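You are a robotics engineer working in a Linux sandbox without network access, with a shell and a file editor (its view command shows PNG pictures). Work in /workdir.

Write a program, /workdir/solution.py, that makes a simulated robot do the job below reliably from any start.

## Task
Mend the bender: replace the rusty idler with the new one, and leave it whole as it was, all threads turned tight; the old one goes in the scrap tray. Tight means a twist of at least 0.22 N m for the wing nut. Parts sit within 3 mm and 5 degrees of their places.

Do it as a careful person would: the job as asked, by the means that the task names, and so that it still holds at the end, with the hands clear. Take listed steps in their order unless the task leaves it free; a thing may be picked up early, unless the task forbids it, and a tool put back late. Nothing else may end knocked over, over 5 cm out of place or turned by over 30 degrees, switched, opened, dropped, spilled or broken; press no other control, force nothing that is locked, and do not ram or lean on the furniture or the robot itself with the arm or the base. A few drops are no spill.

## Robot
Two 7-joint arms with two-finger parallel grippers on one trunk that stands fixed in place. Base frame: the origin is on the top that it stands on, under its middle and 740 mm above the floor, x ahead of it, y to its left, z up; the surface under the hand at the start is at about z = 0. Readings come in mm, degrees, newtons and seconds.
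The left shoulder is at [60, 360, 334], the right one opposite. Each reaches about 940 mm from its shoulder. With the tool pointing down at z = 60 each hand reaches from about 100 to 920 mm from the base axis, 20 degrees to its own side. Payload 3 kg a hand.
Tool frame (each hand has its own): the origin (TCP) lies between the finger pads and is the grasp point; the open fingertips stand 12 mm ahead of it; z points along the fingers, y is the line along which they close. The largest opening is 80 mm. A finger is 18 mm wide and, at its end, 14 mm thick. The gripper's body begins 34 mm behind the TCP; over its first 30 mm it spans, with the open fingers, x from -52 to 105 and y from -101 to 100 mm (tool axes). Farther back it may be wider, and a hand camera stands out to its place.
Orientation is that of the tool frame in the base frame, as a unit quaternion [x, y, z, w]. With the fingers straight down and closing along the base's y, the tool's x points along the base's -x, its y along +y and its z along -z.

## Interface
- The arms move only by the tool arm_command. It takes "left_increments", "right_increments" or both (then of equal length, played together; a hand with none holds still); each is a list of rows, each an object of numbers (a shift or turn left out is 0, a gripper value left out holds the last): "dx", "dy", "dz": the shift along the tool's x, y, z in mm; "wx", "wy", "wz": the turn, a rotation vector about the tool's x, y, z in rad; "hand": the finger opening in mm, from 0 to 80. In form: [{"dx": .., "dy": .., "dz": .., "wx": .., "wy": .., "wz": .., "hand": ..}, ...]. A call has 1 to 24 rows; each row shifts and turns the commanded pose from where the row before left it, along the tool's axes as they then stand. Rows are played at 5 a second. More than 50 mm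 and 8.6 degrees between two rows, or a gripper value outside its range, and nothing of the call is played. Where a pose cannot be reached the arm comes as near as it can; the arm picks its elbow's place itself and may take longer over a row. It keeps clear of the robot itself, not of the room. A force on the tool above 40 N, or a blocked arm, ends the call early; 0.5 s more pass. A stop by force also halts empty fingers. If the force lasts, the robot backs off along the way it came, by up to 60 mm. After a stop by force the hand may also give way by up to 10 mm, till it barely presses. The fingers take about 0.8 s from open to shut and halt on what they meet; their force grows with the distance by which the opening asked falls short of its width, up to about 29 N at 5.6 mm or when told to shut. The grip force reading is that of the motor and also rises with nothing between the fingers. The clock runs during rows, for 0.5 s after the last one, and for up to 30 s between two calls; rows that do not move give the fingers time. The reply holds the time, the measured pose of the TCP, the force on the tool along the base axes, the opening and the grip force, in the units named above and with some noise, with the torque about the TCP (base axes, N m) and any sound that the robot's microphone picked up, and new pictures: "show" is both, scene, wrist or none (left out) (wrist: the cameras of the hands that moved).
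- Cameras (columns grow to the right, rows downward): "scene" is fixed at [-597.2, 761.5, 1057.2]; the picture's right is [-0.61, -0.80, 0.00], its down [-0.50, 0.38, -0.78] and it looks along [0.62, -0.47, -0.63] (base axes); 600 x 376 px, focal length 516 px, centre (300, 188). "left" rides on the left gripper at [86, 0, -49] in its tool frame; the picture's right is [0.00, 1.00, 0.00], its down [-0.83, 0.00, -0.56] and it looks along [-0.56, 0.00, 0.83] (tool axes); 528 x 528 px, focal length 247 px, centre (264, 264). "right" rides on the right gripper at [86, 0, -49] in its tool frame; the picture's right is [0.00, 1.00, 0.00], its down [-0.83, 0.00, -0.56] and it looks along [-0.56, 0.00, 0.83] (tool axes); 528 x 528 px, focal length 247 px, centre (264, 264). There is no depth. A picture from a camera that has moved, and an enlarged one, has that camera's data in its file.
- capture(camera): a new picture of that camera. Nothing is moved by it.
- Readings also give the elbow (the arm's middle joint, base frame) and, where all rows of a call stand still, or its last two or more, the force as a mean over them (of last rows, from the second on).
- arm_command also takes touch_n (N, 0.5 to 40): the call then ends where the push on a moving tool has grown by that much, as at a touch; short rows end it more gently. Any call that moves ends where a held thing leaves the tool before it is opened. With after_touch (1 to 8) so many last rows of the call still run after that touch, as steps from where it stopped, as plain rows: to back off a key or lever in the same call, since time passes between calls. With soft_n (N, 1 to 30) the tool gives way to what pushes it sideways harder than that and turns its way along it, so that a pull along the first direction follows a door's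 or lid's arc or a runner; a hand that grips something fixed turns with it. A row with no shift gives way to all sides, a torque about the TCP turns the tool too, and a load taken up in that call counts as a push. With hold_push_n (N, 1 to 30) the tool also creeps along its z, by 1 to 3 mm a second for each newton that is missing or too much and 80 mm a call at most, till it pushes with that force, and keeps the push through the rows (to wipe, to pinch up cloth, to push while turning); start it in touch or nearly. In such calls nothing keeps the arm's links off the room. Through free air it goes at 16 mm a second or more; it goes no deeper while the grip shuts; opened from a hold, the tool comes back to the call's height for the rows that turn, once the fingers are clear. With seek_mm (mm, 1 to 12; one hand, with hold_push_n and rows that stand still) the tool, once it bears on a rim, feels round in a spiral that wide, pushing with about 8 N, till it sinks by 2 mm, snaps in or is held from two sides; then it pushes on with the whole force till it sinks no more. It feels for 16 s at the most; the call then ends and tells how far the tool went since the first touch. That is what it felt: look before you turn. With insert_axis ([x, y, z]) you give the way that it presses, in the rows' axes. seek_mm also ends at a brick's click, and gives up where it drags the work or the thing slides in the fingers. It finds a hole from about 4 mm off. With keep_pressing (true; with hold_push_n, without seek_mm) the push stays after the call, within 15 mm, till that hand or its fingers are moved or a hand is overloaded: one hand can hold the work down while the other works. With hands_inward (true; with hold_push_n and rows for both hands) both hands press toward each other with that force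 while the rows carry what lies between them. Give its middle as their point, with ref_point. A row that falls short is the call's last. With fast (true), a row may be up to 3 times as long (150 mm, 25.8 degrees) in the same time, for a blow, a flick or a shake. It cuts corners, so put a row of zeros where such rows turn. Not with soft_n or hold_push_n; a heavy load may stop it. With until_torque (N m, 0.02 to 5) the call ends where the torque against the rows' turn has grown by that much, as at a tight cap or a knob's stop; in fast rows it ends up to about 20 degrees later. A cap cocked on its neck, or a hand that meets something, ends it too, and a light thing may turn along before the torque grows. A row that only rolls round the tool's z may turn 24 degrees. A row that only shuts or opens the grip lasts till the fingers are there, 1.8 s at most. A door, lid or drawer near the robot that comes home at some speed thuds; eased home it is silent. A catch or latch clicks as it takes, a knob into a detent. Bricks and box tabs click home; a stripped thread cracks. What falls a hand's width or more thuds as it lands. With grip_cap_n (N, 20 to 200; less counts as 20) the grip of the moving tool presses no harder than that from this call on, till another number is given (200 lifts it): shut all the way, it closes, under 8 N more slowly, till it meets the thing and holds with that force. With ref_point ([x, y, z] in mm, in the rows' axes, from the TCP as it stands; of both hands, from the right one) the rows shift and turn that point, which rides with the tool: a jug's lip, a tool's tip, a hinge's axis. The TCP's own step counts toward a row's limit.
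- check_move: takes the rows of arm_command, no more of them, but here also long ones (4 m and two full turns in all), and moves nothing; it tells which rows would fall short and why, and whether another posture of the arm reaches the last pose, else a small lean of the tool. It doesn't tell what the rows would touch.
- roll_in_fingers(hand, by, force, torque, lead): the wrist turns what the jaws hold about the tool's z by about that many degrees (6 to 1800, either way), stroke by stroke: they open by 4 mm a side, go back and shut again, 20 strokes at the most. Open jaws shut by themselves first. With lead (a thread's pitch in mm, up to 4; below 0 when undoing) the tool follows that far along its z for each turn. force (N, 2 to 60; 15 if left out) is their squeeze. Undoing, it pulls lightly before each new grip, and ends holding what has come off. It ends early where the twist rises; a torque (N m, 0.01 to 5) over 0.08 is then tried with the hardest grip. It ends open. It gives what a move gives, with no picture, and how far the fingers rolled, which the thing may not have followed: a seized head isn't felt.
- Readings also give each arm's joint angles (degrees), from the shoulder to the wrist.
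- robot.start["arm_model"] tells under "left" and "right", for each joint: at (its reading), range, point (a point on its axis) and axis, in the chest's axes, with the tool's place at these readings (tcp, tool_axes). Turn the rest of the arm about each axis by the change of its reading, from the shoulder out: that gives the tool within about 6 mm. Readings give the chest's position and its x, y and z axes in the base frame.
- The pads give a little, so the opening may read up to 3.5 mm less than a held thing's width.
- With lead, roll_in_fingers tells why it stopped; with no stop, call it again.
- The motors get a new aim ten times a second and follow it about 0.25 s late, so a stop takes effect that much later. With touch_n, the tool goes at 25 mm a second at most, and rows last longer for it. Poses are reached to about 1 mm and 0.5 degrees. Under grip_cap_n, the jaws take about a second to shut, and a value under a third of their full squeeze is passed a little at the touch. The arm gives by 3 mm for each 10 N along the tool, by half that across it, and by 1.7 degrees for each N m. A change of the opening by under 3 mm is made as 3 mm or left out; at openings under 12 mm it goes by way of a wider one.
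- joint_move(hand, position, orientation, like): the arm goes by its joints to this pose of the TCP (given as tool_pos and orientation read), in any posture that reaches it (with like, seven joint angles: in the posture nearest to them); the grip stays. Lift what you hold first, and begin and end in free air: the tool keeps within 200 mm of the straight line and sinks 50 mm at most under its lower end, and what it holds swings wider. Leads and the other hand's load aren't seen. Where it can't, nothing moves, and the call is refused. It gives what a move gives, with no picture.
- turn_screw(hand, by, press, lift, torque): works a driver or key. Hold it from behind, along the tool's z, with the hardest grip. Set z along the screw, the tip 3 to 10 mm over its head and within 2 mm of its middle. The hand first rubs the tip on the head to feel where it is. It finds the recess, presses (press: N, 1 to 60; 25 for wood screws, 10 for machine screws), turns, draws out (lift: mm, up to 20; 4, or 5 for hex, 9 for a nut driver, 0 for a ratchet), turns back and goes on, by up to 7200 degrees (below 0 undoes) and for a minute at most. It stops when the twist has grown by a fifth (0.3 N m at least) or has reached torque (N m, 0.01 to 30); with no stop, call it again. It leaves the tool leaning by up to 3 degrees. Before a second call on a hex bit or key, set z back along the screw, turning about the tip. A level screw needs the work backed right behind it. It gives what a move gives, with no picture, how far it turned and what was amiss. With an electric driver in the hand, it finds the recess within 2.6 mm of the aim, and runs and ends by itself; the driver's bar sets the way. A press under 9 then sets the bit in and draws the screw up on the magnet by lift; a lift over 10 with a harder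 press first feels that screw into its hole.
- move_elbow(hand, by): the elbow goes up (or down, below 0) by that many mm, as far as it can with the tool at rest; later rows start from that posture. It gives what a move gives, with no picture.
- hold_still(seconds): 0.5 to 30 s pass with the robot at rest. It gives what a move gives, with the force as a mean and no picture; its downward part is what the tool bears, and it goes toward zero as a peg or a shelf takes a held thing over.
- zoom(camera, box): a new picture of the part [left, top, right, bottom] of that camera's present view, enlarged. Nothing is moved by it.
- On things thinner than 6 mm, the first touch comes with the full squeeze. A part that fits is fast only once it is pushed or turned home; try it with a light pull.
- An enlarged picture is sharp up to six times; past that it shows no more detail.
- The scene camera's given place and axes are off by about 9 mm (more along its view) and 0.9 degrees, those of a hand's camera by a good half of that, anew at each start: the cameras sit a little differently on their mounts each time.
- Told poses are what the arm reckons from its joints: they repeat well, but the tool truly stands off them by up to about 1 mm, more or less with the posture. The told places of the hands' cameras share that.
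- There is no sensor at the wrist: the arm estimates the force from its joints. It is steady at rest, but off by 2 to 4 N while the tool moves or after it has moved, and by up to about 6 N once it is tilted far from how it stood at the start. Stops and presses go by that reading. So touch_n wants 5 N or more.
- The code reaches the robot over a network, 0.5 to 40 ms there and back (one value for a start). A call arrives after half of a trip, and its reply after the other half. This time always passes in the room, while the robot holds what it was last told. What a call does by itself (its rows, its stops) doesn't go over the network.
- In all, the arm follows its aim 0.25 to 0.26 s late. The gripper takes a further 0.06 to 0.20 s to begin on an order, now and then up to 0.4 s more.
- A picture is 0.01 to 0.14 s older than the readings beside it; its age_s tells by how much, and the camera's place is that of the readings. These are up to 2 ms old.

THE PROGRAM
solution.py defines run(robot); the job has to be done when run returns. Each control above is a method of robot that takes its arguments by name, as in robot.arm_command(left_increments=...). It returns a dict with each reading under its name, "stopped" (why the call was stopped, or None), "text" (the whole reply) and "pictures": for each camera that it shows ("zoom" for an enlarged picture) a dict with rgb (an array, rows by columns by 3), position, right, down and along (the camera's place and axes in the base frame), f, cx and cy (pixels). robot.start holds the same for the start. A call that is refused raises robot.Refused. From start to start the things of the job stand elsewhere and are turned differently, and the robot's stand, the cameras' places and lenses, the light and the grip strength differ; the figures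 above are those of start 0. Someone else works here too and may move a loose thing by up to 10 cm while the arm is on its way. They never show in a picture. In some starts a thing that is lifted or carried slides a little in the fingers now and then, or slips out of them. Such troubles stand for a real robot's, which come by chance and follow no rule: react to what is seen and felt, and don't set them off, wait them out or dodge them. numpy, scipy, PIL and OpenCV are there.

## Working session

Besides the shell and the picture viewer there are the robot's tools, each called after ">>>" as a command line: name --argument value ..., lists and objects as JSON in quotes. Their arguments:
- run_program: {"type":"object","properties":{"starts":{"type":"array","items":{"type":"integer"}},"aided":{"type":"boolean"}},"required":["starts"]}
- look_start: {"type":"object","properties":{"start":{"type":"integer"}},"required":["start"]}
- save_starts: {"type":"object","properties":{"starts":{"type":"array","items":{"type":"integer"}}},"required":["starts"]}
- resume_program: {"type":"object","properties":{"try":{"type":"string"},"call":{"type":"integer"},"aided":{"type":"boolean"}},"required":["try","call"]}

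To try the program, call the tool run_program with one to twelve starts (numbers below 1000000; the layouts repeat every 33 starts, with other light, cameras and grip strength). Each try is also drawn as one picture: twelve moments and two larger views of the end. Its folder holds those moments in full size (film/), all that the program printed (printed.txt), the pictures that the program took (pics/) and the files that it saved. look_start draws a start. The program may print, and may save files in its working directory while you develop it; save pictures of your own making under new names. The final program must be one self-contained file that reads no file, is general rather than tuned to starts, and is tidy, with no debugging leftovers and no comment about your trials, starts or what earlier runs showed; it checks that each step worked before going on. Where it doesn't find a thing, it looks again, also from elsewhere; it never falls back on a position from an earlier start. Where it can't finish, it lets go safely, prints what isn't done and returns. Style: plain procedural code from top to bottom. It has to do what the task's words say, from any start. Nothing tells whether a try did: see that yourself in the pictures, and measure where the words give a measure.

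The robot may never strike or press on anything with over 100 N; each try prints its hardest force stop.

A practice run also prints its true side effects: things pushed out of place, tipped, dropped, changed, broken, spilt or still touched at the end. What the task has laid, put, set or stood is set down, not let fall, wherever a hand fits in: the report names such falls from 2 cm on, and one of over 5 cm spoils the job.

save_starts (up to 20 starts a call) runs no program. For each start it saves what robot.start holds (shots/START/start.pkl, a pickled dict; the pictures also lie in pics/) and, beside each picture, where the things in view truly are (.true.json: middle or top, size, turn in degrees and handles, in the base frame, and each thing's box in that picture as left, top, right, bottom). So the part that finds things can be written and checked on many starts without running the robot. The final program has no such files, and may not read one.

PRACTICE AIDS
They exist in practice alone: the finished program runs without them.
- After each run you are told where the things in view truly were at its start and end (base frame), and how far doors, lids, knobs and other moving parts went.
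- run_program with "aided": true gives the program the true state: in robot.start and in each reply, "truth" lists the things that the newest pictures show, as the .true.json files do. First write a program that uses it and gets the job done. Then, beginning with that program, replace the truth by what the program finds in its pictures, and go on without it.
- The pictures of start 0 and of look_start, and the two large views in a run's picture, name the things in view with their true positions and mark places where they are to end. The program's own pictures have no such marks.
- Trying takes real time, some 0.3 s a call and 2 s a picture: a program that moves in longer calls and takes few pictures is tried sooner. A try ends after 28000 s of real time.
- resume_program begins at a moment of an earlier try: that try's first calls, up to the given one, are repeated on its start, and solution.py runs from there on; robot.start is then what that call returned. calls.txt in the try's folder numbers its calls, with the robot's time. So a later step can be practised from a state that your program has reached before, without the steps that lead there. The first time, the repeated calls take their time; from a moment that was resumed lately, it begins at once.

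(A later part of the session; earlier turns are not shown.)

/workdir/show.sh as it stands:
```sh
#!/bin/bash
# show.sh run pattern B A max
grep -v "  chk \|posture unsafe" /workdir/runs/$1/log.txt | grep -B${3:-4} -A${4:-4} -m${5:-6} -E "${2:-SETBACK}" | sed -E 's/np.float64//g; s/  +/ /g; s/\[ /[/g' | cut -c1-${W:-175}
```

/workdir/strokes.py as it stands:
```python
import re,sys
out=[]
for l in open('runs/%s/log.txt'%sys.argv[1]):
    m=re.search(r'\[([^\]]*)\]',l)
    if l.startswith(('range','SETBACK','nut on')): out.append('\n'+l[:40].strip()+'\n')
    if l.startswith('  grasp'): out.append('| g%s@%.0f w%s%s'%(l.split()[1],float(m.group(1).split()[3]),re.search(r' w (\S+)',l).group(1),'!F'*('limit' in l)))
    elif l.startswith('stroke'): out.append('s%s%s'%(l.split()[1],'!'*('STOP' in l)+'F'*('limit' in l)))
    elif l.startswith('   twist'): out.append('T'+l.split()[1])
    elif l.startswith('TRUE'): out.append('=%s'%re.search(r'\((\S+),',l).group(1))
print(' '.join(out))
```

>>> run_program --starts '[271,273,270,281]' --aided true

```text
start 271: the program ran to its end; ended at 3673 s after 2360 calls; force stops 20, the hardest at 88 N; side effects: none; picture: runs/060_start271/film.png
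truly, at the start (base frame, mm): idler middle [106.0, 192.0, 31.0], turned -90.0 degrees; idler middle [235.0, 101.0, 15.0], turned 97.0 degrees; top plate middle [122.0, 150.0, 57.0], turned -90.0 degrees; crank middle [175.0, 150.0, 100.0], turned 0.0 degrees; wing nut middle [120.0, 242.0, 65.0], turned -90.0 degrees; wing nut middle [120.0, 58.0, 65.0], turned -90.0 degrees; shaft cap middle [137.0, 150.0, 102.0], turned -90.0 degrees; rusty idler middle [106.0, 108.0, 31.0], turned -90.0 degrees; scrap tray top [160.0, -170.0, 4.0], turned -90.0 degrees; rolled hoop middle [460.0, -310.0, 10.0], turned -90.0 degrees; rolled hoop middle [440.0, -150.0, 10.0], turned -90.0 degrees; leaflet middle [401.0, 337.0, 133.0], turned -95.0 degrees; scrap tray middle [160.0, -170.0, 15.0], turned -90.0 degrees
truly, at the end (base frame, mm): idler middle [106.0, 192.0, 31.0], turned -90.0 degrees; idler middle [235.0, 101.0, 15.0], turned 97.0 degrees; drive roller middle [136.0, 150.0, 59.0], turned -90.0 degrees; top plate middle [122.0, 150.0, 57.0], turned -90.0 degrees; crank middle [328.0, -121.0, 30.0], turned 92.0 degrees; wing nut middle [149.0, -15.0, 12.0], turned -73.0 degrees; wing nut middle [375.0, -239.0, 12.0], turned 79.0 degrees; shaft cap middle [269.0, -90.0, 10.0], turned -161.0 degrees; rusty idler middle [106.0, 108.0, 31.0], turned -90.0 degrees; scrap tray top [160.0, -170.0, 4.0], turned -90.0 degrees; rolled hoop middle [440.0, -150.0, 10.0], turned -90.0 degrees; rolled hoop middle [460.0, -310.0, 10.0], turned -90.0 degrees; scrap tray middle [160.0, -170.0, 15.0], turned -90.0 degrees
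the far nut does not come tight
no grip reaches the far nut
no grip reaches the far nut
no grip reaches the far nut
no grip reaches the far nut
no grip reaches the far nut
no grip reaches the far nut
no grip reaches the far nut
no grip reaches the far nut
no grip reaches the far nut
the near nut is not between the fingers
the near nut is not between the fingers
the near nut does not come off
the near nut is not between the fingers

start 273: the program ran to its end; ended at 4269 s after 2595 calls; force stops 38, the hardest at 70 N; side effects: none; picture: runs/060_start273/film.png
truly, at the start (base frame, mm): idler middle [106.0, 192.0, 31.0], turned -90.0 degrees; top plate middle [122.0, 150.0, 57.0], turned -90.0 degrees; crank middle [175.0, 150.0, 100.0], turned 0.0 degrees; wing nut middle [120.0, 242.0, 65.0], turned -90.0 degrees; wing nut middle [120.0, 58.0, 65.0], turned -90.0 degrees; shaft cap middle [137.0, 150.0, 102.0], turned -90.0 degrees; rusty idler middle [106.0, 108.0, 31.0], turned -90.0 degrees; scrap tray top [160.0, -170.0, 4.0], turned -90.0 degrees; rolled hoop middle [460.0, -310.0, 10.0], turned -90.0 degrees; rolled hoop middle [440.0, -150.0, 10.0], turned -90.0 degrees; leaflet middle [403.0, 225.0, 133.0], turned -77.0 degrees; scrap tray middle [160.0, -170.0, 15.0], turned -90.0 degrees
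truly, at the end (base frame, mm): idler middle [106.0, 192.0, 31.0], turned -90.0 degrees; idler middle [188.0, 414.0, 15.0], turned 78.0 degrees; drive roller middle [136.0, 150.0, 59.0], turned -91.0 degrees; top plate middle [122.0, 150.0, 57.0], turned -90.0 degrees; crank middle [358.0, -211.0, 30.0], turned 92.0 degrees; wing nut middle [120.0, 242.0, 65.0], turned -67.0 degrees; wing nut middle [181.0, -26.0, 12.0], turned 94.0 degrees; shaft cap middle [225.0, 44.0, 10.0], turned -74.0 degrees; rusty idler middle [106.0, 108.0, 31.0], turned -90.0 degrees; scrap tray top [160.0, -170.0, 4.0], turned -90.0 degrees; scrap tray middle [160.0, -170.0, 15.0], turned -90.0 degrees; leaflet middle [403.0, 225.0, 133.0], turned -77.0 degrees; rolled hoop middle [440.0, -150.0, 10.0], turned -90.0 degrees; rolled hoop middle [460.0, -310.0, 10.0], turned -90.0 degrees
the right hand did not get through: out of reach
the far nut does not come tight
the near nut does not come off
the near nut is not between the fingers
the near nut is not between the fingers
the near nut does not come off
the near nut is not between the fingers
the near nut is not between the fingers
the near nut is not between the fingers
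the near nut is not between the fingers
the near nut slipped out of the fingers

start 270: the program ran to its end; ended at 700 s after 441 calls; force stops 0; side effects: none; picture: runs/060_start270/film.png
truly, at the start (base frame, mm): idler middle [156.0, 142.0, 31.0], turned -90.0 degrees; idler middle [283.0, 94.0, 15.0], turned 53.0 degrees; top plate middle [172.0, 100.0, 57.0], turned -90.0 degrees; crank middle [225.0, 100.0, 100.0], turned 0.0 degrees; wing nut middle [170.0, 192.0, 65.0], turned -90.0 degrees; wing nut middle [170.0, 8.0, 65.0], turned -90.0 degrees; shaft cap middle [187.0, 100.0, 102.0], turned -90.0 degrees; rusty idler middle [156.0, 58.0, 31.0], turned -90.0 degrees; leaflet middle [473.0, 189.0, 133.0], turned -95.0 degrees; rolled hoop middle [490.0, -200.0, 10.0], turned -90.0 degrees; rolled hoop middle [510.0, -360.0, 10.0], turned -90.0 degrees
truly, at the end (base frame, mm): idler middle [156.0, 142.0, 31.0], turned -90.0 degrees; idler middle [283.0, 94.0, 15.0], turned 53.0 degrees; drive roller middle [186.0, 100.0, 59.0], turned -90.0 degrees; top plate middle [171.0, 100.0, 57.0], turned -90.0 degrees; crank middle [405.0, -226.0, 30.0], turned 90.0 degrees; wing nut middle [170.0, 192.0, 65.0], turned -107.0 degrees; wing nut middle [300.0, 1.0, 12.0], turned -28.0 degrees; shaft cap middle [255.0, -60.0, 10.0], turned -108.0 degrees; rusty idler middle [156.0, 58.0, 31.0], turned -90.0 degrees; leaflet middle [473.0, 189.0, 133.0], turned -95.0 degrees; scrap tray middle [210.0, -220.0, 15.0], turned -90.0 degrees; rolled hoop middle [490.0, -200.0, 10.0], turned -90.0 degrees; rolled hoop middle [510.0, -360.0, 10.0], turned -90.0 degrees

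start 281: the program ran to its end; ended at 750 s after 465 calls; force stops 0; side effects: none; picture: runs/060_start281/film.png
truly, at the start (base frame, mm): idler middle [156.0, 42.0, 31.0], turned -90.0 degrees; idler middle [102.0, 223.0, 15.0], turned -9.0 degrees; top plate middle [172.0, 0.0, 57.0], turned -90.0 degrees; crank middle [225.0, 0.0, 100.0], turned 0.0 degrees; wing nut middle [170.0, 92.0, 65.0], turned -90.0 degrees; wing nut middle [170.0, -92.0, 65.0], turned -90.0 degrees; shaft cap middle [187.0, 0.0, 102.0], turned -90.0 degrees; rusty idler middle [156.0, -42.0, 31.0], turned -90.0 degrees; rolled hoop middle [490.0, -300.0, 10.0], turned -90.0 degrees; leaflet middle [458.0, 242.0, 133.0], turned -105.0 degrees; rolled hoop middle [510.0, -460.0, 10.0], turned -90.0 degrees
truly, at the end (base frame, mm): idler middle [156.0, 42.0, 31.0], turned -90.0 degrees; idler middle [102.0, 223.0, 15.0], turned -9.0 degrees; drive roller middle [186.0, 0.0, 59.0], turned -90.0 degrees; top plate middle [172.0, 0.0, 57.0], turned -90.0 degrees; crank middle [524.0, -134.0, 30.0], turned 1.0 degrees; wing nut middle [170.0, 92.0, 65.0], turned -103.0 degrees; wing nut middle [390.0, -345.0, 12.0], turned -126.0 degrees; shaft cap middle [404.0, -226.0, 10.0], turned -139.0 degrees; rusty idler middle [156.0, -42.0, 31.0], turned -90.0 degrees; scrap tray top [210.0, -320.0, 4.0], turned -90.0 degrees; rolled hoop middle [490.0, -300.0, 10.0], turned -90.0 degrees; rolled hoop middle [510.0, -460.0, 10.0], turned -90.0 degrees; scrap tray middle [210.0, -320.0, 15.0], turned -90.0 degrees
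```

```bash
cd /workdir; for s in 271 273 270 281; do echo "== $s"; grep "RESULT\|SETBACK\|   twist" runs/060_start$s/log.txt | awk '/twist/{n++; if($2>0.2) print; next}{print $0, "(" n " slow)"; n=0}'; done
```

```text
== 271
   twist 0.43 True 0.59 0.45 0.32 0.36
RESULT near nut True -110.0 pop (2 slow)
   twist 0.91 True 1.14 0.91 0.82 0.76
RESULT near nut True -134.0 pop (1 slow)
   twist 1.02 True 1.28 1.06 0.91 0.83
RESULT near nut True -143.0 pop (1 slow)
   twist 0.24 False 0.19 0.17 0.33 0.29
   twist 0.23 True 0.23 0.29 0.21 0.2
   twist 0.24 True 0.3 0.24 0.31 0.12
   twist 0.21 True 0.24 0.2 0.23 0.17
SETBACK the far nut does not come tight (30 slow)
SETBACK no grip reaches the far nut (0 slow)
SETBACK no grip reaches the far nut (0 slow)
SETBACK no grip reaches the far nut (0 slow)
SETBACK no grip reaches the far nut (0 slow)
SETBACK no grip reaches the far nut (0 slow)
SETBACK no grip reaches the far nut (0 slow)
SETBACK no grip reaches the far nut (0 slow)
SETBACK no grip reaches the far nut (0 slow)
SETBACK no grip reaches the far nut (0 slow)
RESULT far nut False nan pop (0 slow)
SETBACK the near nut is not between the fingers (0 slow)
SETBACK the near nut is not between the fingers (0 slow)
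SETBACK the near nut does not come off (0 slow)
SETBACK the near nut is not between the fingers (0 slow)
== 273
SETBACK view the right hand did not get through: out of reach ( slow)
   twist 0.25 False 0.38 0.26 0.23 0.14
   twist 0.55 True 0.67 0.57 0.51 0.47
RESULT near nut True -116.0 pop (3 slow)
   twist 0.89 True 1.05 0.94 0.77 0.78
RESULT near nut True -132.0 pop (1 slow)
   twist 1.12 True 1.37 1.15 1.01 0.96
RESULT near nut True -141.0 pop (6 slow)
   twist 0.26 True 0.27 0.26 0.24 0.25
SETBACK the far nut does not come tight (30 slow)
   twist 0.26 True 0.29 0.4 0.19 0.18
   twist 0.28 True 0.36 0.13 0.27 0.34
   twist 0.29 True 0.25 0.34 0.28 0.28
   twist 0.33 True 0.43 0.33 0.35 0.22
   twist 0.27 True 0.32 0.25 0.3 0.22
   twist 0.36 True 0.44 0.33 0.25 0.43
RESULT far nut True -68.0 pop (19 slow)
SETBACK the near nut does not come off (0 slow)
SETBACK the near nut is not between the fingers (0 slow)
SETBACK the near nut is not between the fingers (0 slow)
SETBACK the near nut does not come off (0 slow)
SETBACK the near nut is not between the fingers (0 slow)
SETBACK the near nut is not between the fingers (0 slow)
SETBACK the near nut is not between the fingers (0 slow)
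SETBACK the near nut is not between the fingers (0 slow)
SETBACK the near nut slipped out of the fingers (0 slow)
== 270
   twist 0.25 False 0.34 0.29 0.2 0.17
   twist 0.41 False 0.57 0.47 0.35 0.25
RESULT near nut True -107.0 pop (4 slow)
   twist 0.48 True 0.64 0.49 0.43 0.38
RESULT near nut True -111.0 pop (2 slow)
   twist 0.45 True 0.6 0.45 0.38 0.35
RESULT near nut True -111.0 pop (2 slow)
   twist 0.21 False 0.21 0.21 0.21 0.2
   twist 0.28 False 0.36 0.3 0.25 0.22
   twist 0.39 False 0.52 0.41 0.35 0.29
RESULT far nut True -107.0 pop (8 slow)
== 281
   twist 0.81 True 0.96 0.83 0.77 0.7
RESULT near nut True -119.0 pop (3 slow)
   twist 0.40 True 0.49 0.42 0.35 0.32
RESULT near nut True -114.0 pop (1 slow)
   twist 0.62 True 0.75 0.58 0.62 0.54
RESULT near nut True -111.0 pop (2 slow)
   twist 0.22 False 0.3 0.23 0.16 0.18
   twist 0.29 False 0.44 0.23 0.29 0.19
   twist 0.41 False 0.58 0.36 0.35 0.36
RESULT far nut True -103.0 pop (7 slow)
```

```bash
cd /workdir; W=210 ./show.sh 060_start271 "does not come tight" 8 30 1; echo; grep -c "  chk" runs/060_start271/log.txt; awk '/does not come tight/{f=1} f&&/  chk/{print; if(++n>7) exit}' runs/060_start271/log.txt | sed -E 's/  +/ /g' | cut -c1-170
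```

```text
stroke 67 60.5 1064 [120.4 242.3 73.5 -28.3 32.1] F -2.9 -1.4 -0.6 Tz 0.07 w 38.0 [54, 34, 27, 119, 38, 27, 70] 
 grasp -80 1068 [120.6 242. 72.2 -41.9 32.1] F -2.2 3.2 -1.0 Tz -0.05 w 38.2 [54, 34, 29, 122, 47, 16, 74] 
stroke 13 60.5 1068 [120.4 242.2 72.2 -28.5 32.1] F -0.2 0.5 -0.5 Tz 0.13 w 38.2 [54, 34, 27, 119, 39, 26, 70] 
 grasp -14 1073 [120.6 242.7 73. -94.6 32. ] F -0.4 3.2 -1.6 Tz -0.08 w 15.8 [51, 46, 47, 120, 69, -30, 98] 
stroke 66 60.7 1076 [119.3 242.5 73.5 -28.7 32.2] F -3.2 0.7 2.5 Tz 0.18 w 15.8 [54, 34, 27, 119, 39, 26, 70] 
 pull 2.3 1076 [119.8 242.8 75.8 -28.7 32.2] F -4.5 -1.0 -1.2 Tz 0.02 w 15.8 [54, 34, 27, 119, 38, 27, 70] 
 lifted 1079 [119.8 242.7 95.3 -28.7 32.2] F -2.8 -0.2 -0.5 Tz 0.06 w 15.8 [54, 31, 27, 120, 38, 28, 72] 
set far nut gap 0.5 1087 [149.9 -14.1 12.5 -56.6 32.2] F -5.3 -0.6 3.1 Tz 0.18 w 15.8 [40, 22, 30, 151, 119, 18, 6] 
SETBACK the far nut does not come tight
 1089 [172.3 -48.7 94.6 -56.6 32.1] F -3.2 -0.6 -1.3 Tz 0.0 w 51.9 [33, -4, 34, 166, 94, 28, 36] 
 swing 1090 [172.7 -48.7 94.2 -56.6 32.2] F -3.3 0.2 0.2 Tz 0.09 w 51.9 [42, -4, 25, 166, 93, 28, 35] 
 swing 1091 [172.7 -48.8 94.3 -56.6 32.2] F -4.5 0.7 -0.3 Tz 0.08 w 51.9 [53, -4, 14, 166, 93, 27, 35] 
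 swing 1092 [172.7 -48.8 94.3 -56.6 32.2] F -4.0 0.1 -1.2 Tz 0.08 w 51.9 [65, -3, 2, 166, 93, 26, 35] 
 on seat [119.6 242.3 57. 140. 0. 0. ] 0.06
 hint [149.4 -14.4 11.5] 0.42
 fit far nut up/free 1.00 sc 0.70
 close 3 [149.4 -14.4 11.5] [150.1 -14.5 11.5] 0.70 slope 0
search far nut [149.9 -14.1 0. -70.5 0. 0. ] 3 [150.1 -14.5 0. -71.4 0. 0. ] TRUE [([150, -15, 12], -72, 0), ([120, 58, 65], -143, 0)]
grip right [150.1 -14.5 12. 123.6 0. ] [52, 12, 0, 0]
look far nut [150.1 -14.5 0. -71.4 0. 0. ] [-0.2 -1.3 0. -0.7 0. 0. ] 0.65
took far nut 1183 [149.3 -15.9 12.5 123.1 -0.1] F -1.8 1.8 1.4 Tz 0.14 w 15.8 [78, 18, -1, 161, 9, 1, -54] 
 lifted 1185 [149.3 -14.9 28.7 123.1 -0.1] F -2.1 1.8 -0.9 Tz 0.05 w 15.8 [80, 14, -2, 162, 8, 4, -53] 
set far nut gap 0.1 1191 [150.3 -14.7 12.1 120.3 -0.1] F -4.0 -0.7 3.5 Tz 0.25 w 15.8 [78, 18, -1, 160, 9, 1, -52] 
grip right [150.3 -14.7 12. 120.4 0. ] [52, 12, 0, 0]
look far nut [150.3 -14.7 0. 105.4 0. 0. ] [-0.9 -0.8 0. 1. 0. 0. ] 0.66
took far nut 1202 [149.9 -14.6 12.1 120.7 0.1] F -3.0 2.1 2.0 Tz 0.38 w 15.8 [80, 18, -1, 160, 14, 2, -56] 
 lifted 1205 [149.3 -15.2 28.1 120.7 -0. ] F -1.7 0.0 -2.3 Tz -0.1 w 15.8 [83, 15, -4, 161, 13, 4, -54] 
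set far nut gap 0.0 1211 [151.1 -14.6 12. 120.2 -0.3] F -3.6 0.7 3.6 Tz 0.21 w 15.8 [79, 18, 0, 160, 14, 1, -56] 
grip right [151.1 -14.6 12. 120.4 0. ] [52, 12, 0, 0]
look far nut [151.1 -14.6 0. 105.4 0. 0. ] [-1.1 -0.4 0. 0.3 0. 0. ] 0.66
took far nut 1222 [151.4 -14.4 12. 120.5 0.1] F -4.0 0.8 2.1 Tz 0.2 w 15.8 [80, 18, -2, 160, 12, 2, -54] 
 lifted 1225 [151.3 -13.3 28.2 120.6 0.1] F -4.1 -0.6 -0.1 Tz 0.09 w 15.8 [82, 15, -4, 161, 11, 4, -53] 
set far nut gap 0.0 1231 [149.5 -15.2 12. 120.4 -0.2] F -3.6 -0.8 4.1 Tz 0.27 w 15.8 [79, 18, -1, 160, 12, 1, -54] 
SETBACK no grip reaches the far nut
 1234 [149.5 -15.7 105.3 120.4 -0.3] F -1.8 2.0 -0.9 Tz -0.09 w 51.7 [86, -4, -12, 164, -2, 19, -44] 
 on seat [119.6 242.3 53. 122. 0. 0. ] 0.06
 hint [148. -14.1 11.5] 0.42
 fit far nut up/free 1.00 sc 0.69
 close 3 [148. -14.1 11.5] [148.7 -13.9 11.5] 0.69 slope 0

50
```

```bash
cd /workdir && for s in 271 273; do grep -h "limit at" runs/060_start$s/log.txt | sed -E 's/^ *(stroke|grasp|[a-z]*) .* w ([0-9.]+) .*limit at ([0-9]+) N.*/\1:w\2:\3N/' | tr '\n' ' '; echo; done; python3 strokes.py 060_start271 | tail -22 | cut -c1-900
```

```text
stroke:w9.2:88N stroke:w11.3:56N stroke:w10.3:71N stroke:w10.1:71N stroke:w10.3:53N stroke:w10.3:73N stroke:w9.2:53N stroke:w2.7:54N stroke:w10.5:62N stroke:w0.0:62N stroke:w9.9:70N stroke:w9.7:63N grasp:w21.2:47N stroke:w8.2:48N stroke:w8.4:49N stroke:w0.0:44N 
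grasp:w15.8:40N stroke:w9.2:68N stroke:w9.9:60N stroke:w10.3:47N grasp:w21.0:50N stroke:w9.4:48N stroke:w7.6:46N stroke:w9.4:47N stroke:w8.2:48N :w11.3:55N stroke:w9.9:61N stroke:w9.4:47N stroke:w9.7:45N stroke:w9.7:49N stroke:w3.1:69N stroke:w10.3:64N stroke:w9.7:64N stroke:w0.0:44N :w40.7:53N stroke:w10.1:54N stroke:w10.1:64N stroke:w7.3:49N stroke:w2.7:58N stroke:w9.4:65N stroke:w10.3:70N stroke:w0.0:46N stroke:w8.6:47N stroke:w8.6:49N stroke:w8.4:48N stroke:w0.0:51N stroke:w10.3:64N stroke:w11.1:54N 
SETBACK no grip reaches the far nut
 
SETBACK no grip reaches the far nut
 
range [  0.  140.9 264.9]
 | g19@184 w16.0 s78 | g-82@184 w20.6 s78 | g17@174 w23.9 s82 | g-83@180 w19.7 s72 | g18@164 w25.0 s88 | g-82@176 w22.1 s76 | g18@163 w25.0 s89 | g-82@176 w21.8 s76 | g18@163 w25.0 s89 | g-83@176 w21.0 s24!F | g-11@141 w38.0 s32! | g-81@185 w16.2 s10!F | g19@155 w35.9 s98 | g2@141 w38.0 s35! | g-80@146 w37.6 s24!F | g-82@172 w23.1 s79 | g20@161 w36.3 s18!F | g-81@150 w37.8 s34! | g-82@186 w18.7 s60 | g19@156 w37.0 s26! | g-81@153 w37.6 s24!F | g-83@179 w22.1 s61 | g20@150 w37.8 s88 | g-13@141 w38.2 s38! | g-82@191 w14.3 s45 
SETBACK the near nut is not between the
 
range [  0.  140.9 264.9]
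 | g82@141 w38.2 s122 | g20@146 w38.2 s118 | g13@141 w38.4 s47! | g-80@158 w37.2 s29! | g-82@189 w18.5 s73 | g18@174 w24.4 s89 | g-82@186 w20.2 s76 | g19@173 w24.6 s85 | g-83@182 w21.6 s75 | g19@169 w24.8 s90 | g-82@182 w21.2 s76 | g18@169 w24.8 s89 | g-82@181 w21.4 s76 | g18@169 w24.6 s89 | g-83@182 w20.2 s75 | g20@167 w36.8 s86 | g3@141 w38.4 s46! | g-81@158 w36.8 s24! | g-82@183 w20.4 s68 | g19@162 w36.8 s87 | g-2@140 w38.4 s38!F | g-82@191 w17.4 s55 | g85@141 w38.4 s47!F | g-83@175 w21.8 s36!F | g-0@141 w38.0 s34! | g-82@187 w14.5 s56 | g81@141 w38.0 s34! | g-81@156 w35.5 s87 | g20@143 w37.8 s22!F | g-87@141 w38.0 s33! | g-83@170 w24.1 s72! | g19@153 w35.7 s91! | g-7@141 w37.4 s29! | g-83@183 w16.0 s32! | g18@176 w19.7 s22!F 
SETBACK the near nut is not between the
 
range [  0.  140.9 264.9]
 | g19@200 w15.5 s63 | g-83@185 w20.4 s77 | g19@173 w24.4 s86 | g-82@182 w22.1 s75 | g18@169 w25.0 s89 | g-82@182 w21.4 s76 | g19@169 w24.8 s89 | g-83@182 w21.0 s75 | g18@169 w24.8 s89 | g-83@182 w21.0 s76 | g18@169 w24.8 s89 | g-82@181 w21.0 s76 | g19@169 w24.8 s89 | g-83@182 w20.2 s75 | g19@168 w24.8 s90 | g-83@182 w19.9 s74 | g19@167 w36.8 s24! | g-81@162 w36.5 s91 | g19@153 w38.2 s34! | g-81@158 w37.8 s32! | g-83@192 w16.4 s59 | g89@141 w38.4 s44!F | g-82@176 w24.6 s9!F | g-82@197 w14.1 s49 | g84@141 w38.4 s108 | g12@141 w38.2 s108 | g-2@141 w38.2 s41! | g-82@193 w14.9 s54! | g86@141 w38.2 s42! | g-82@170 w21.2!F s79 | g19@160 w35.5 s89! | g-2@141 w38.2 s108! | g18@160 w35.3 s23! | g-81@154 w36.1 s23! | g-82@179 w21.8 s42! | g11@141 w37.2 s33!F | g-80@144 w37.4 s24!F | g-83@170 w25.6 s36! | g-5@141 w37.2 s31! | g-83@184 w16.0 s26! | g17@172 w23.9 s37! | g89@141 w36.8 s58! | g-82@189 
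SETBACK the near nut does not come off
 
range [  0.  140.9 264.9]
 | g80@141 w38.0 s123 | g19@145 w38.2 s118 | g12@141 w38.4 s123 | g13@141 w38.4 s123 | g13@140 w38.6 s123 | g13@141 w38.4 s123 | g13@141 w38.6 s123 | g13@141 w38.4 s123 | g13@141 w38.4 s47! | g-81@158 w37.0 s27! | g-83@187 w18.7 s76 | g20@173 w38.4 s92 
SETBACK the near nut is not between the
 
range [  0.  140.9 264.9]
 | g-4@141 w15.3 s125 | g-80@162 w38.2 s104 | g19@166 w15.5 s99 | g-81@185 w38.2 s81 | g20@164 w15.8 s101 | g-80@186 w38.2 s79 | g20@165 w15.5 s100 | g-81@186 w38.2 s79 | g19@165 w15.8 s100 | g-80@185 w38.2 s80 | g20@165 w15.5 s101 | g-81@186 w38.2 s79 | g19@165 w15.8 s100 | g-81@185 w38.2 s80 | g19@165 w15.8 s100 | g-81@185 w38.2 s80 | g19@165 w15.8 s100 | g-81@185 w38.2 s80 | g19@165 w15.8 s100 | g-81@185 w38.4 s80 | g19@165 w15.8 s100 | g-81@184 w38.4 s81 | g20@165 w15.8 s100
```

```bash
cd /workdir; ls; wc -l src/*
```

```text
chk.py
chks.sh
crops.py
ddata.py
dev.py
ed.py
final.py
ftest.py
ikx.py
last.sh
lay.py
layouts.pkl
layouts.py
lib0.py
mk.sh
mklay.py
mont.py
off.py
offl.py
pdata.py
pics
ptest.py
res.sh
runs
shots
show.sh
sol_053.py
solution.py
src
src_041
src_042
src_044
src_047
src_049
src_051
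src_052
src_053
st.py
start0
strokes.py
sumlog.sh
t.py
t_aid.py
t_cap.py
t_data.py
t_dead.py
t_drop.py
t_end.py
t_fetch.py
t_job.py
t_probe.py
t_settle.py
t_tight.py
t_x.py
zs.py
  125 src/10_head.py
  388 src/20_motion.py
  302 src/30_see.py
  272 src/35_find.py
  531 src/40_handle.py
  245 src/50_run.py
   71 src/dev.py
 1934 total
```

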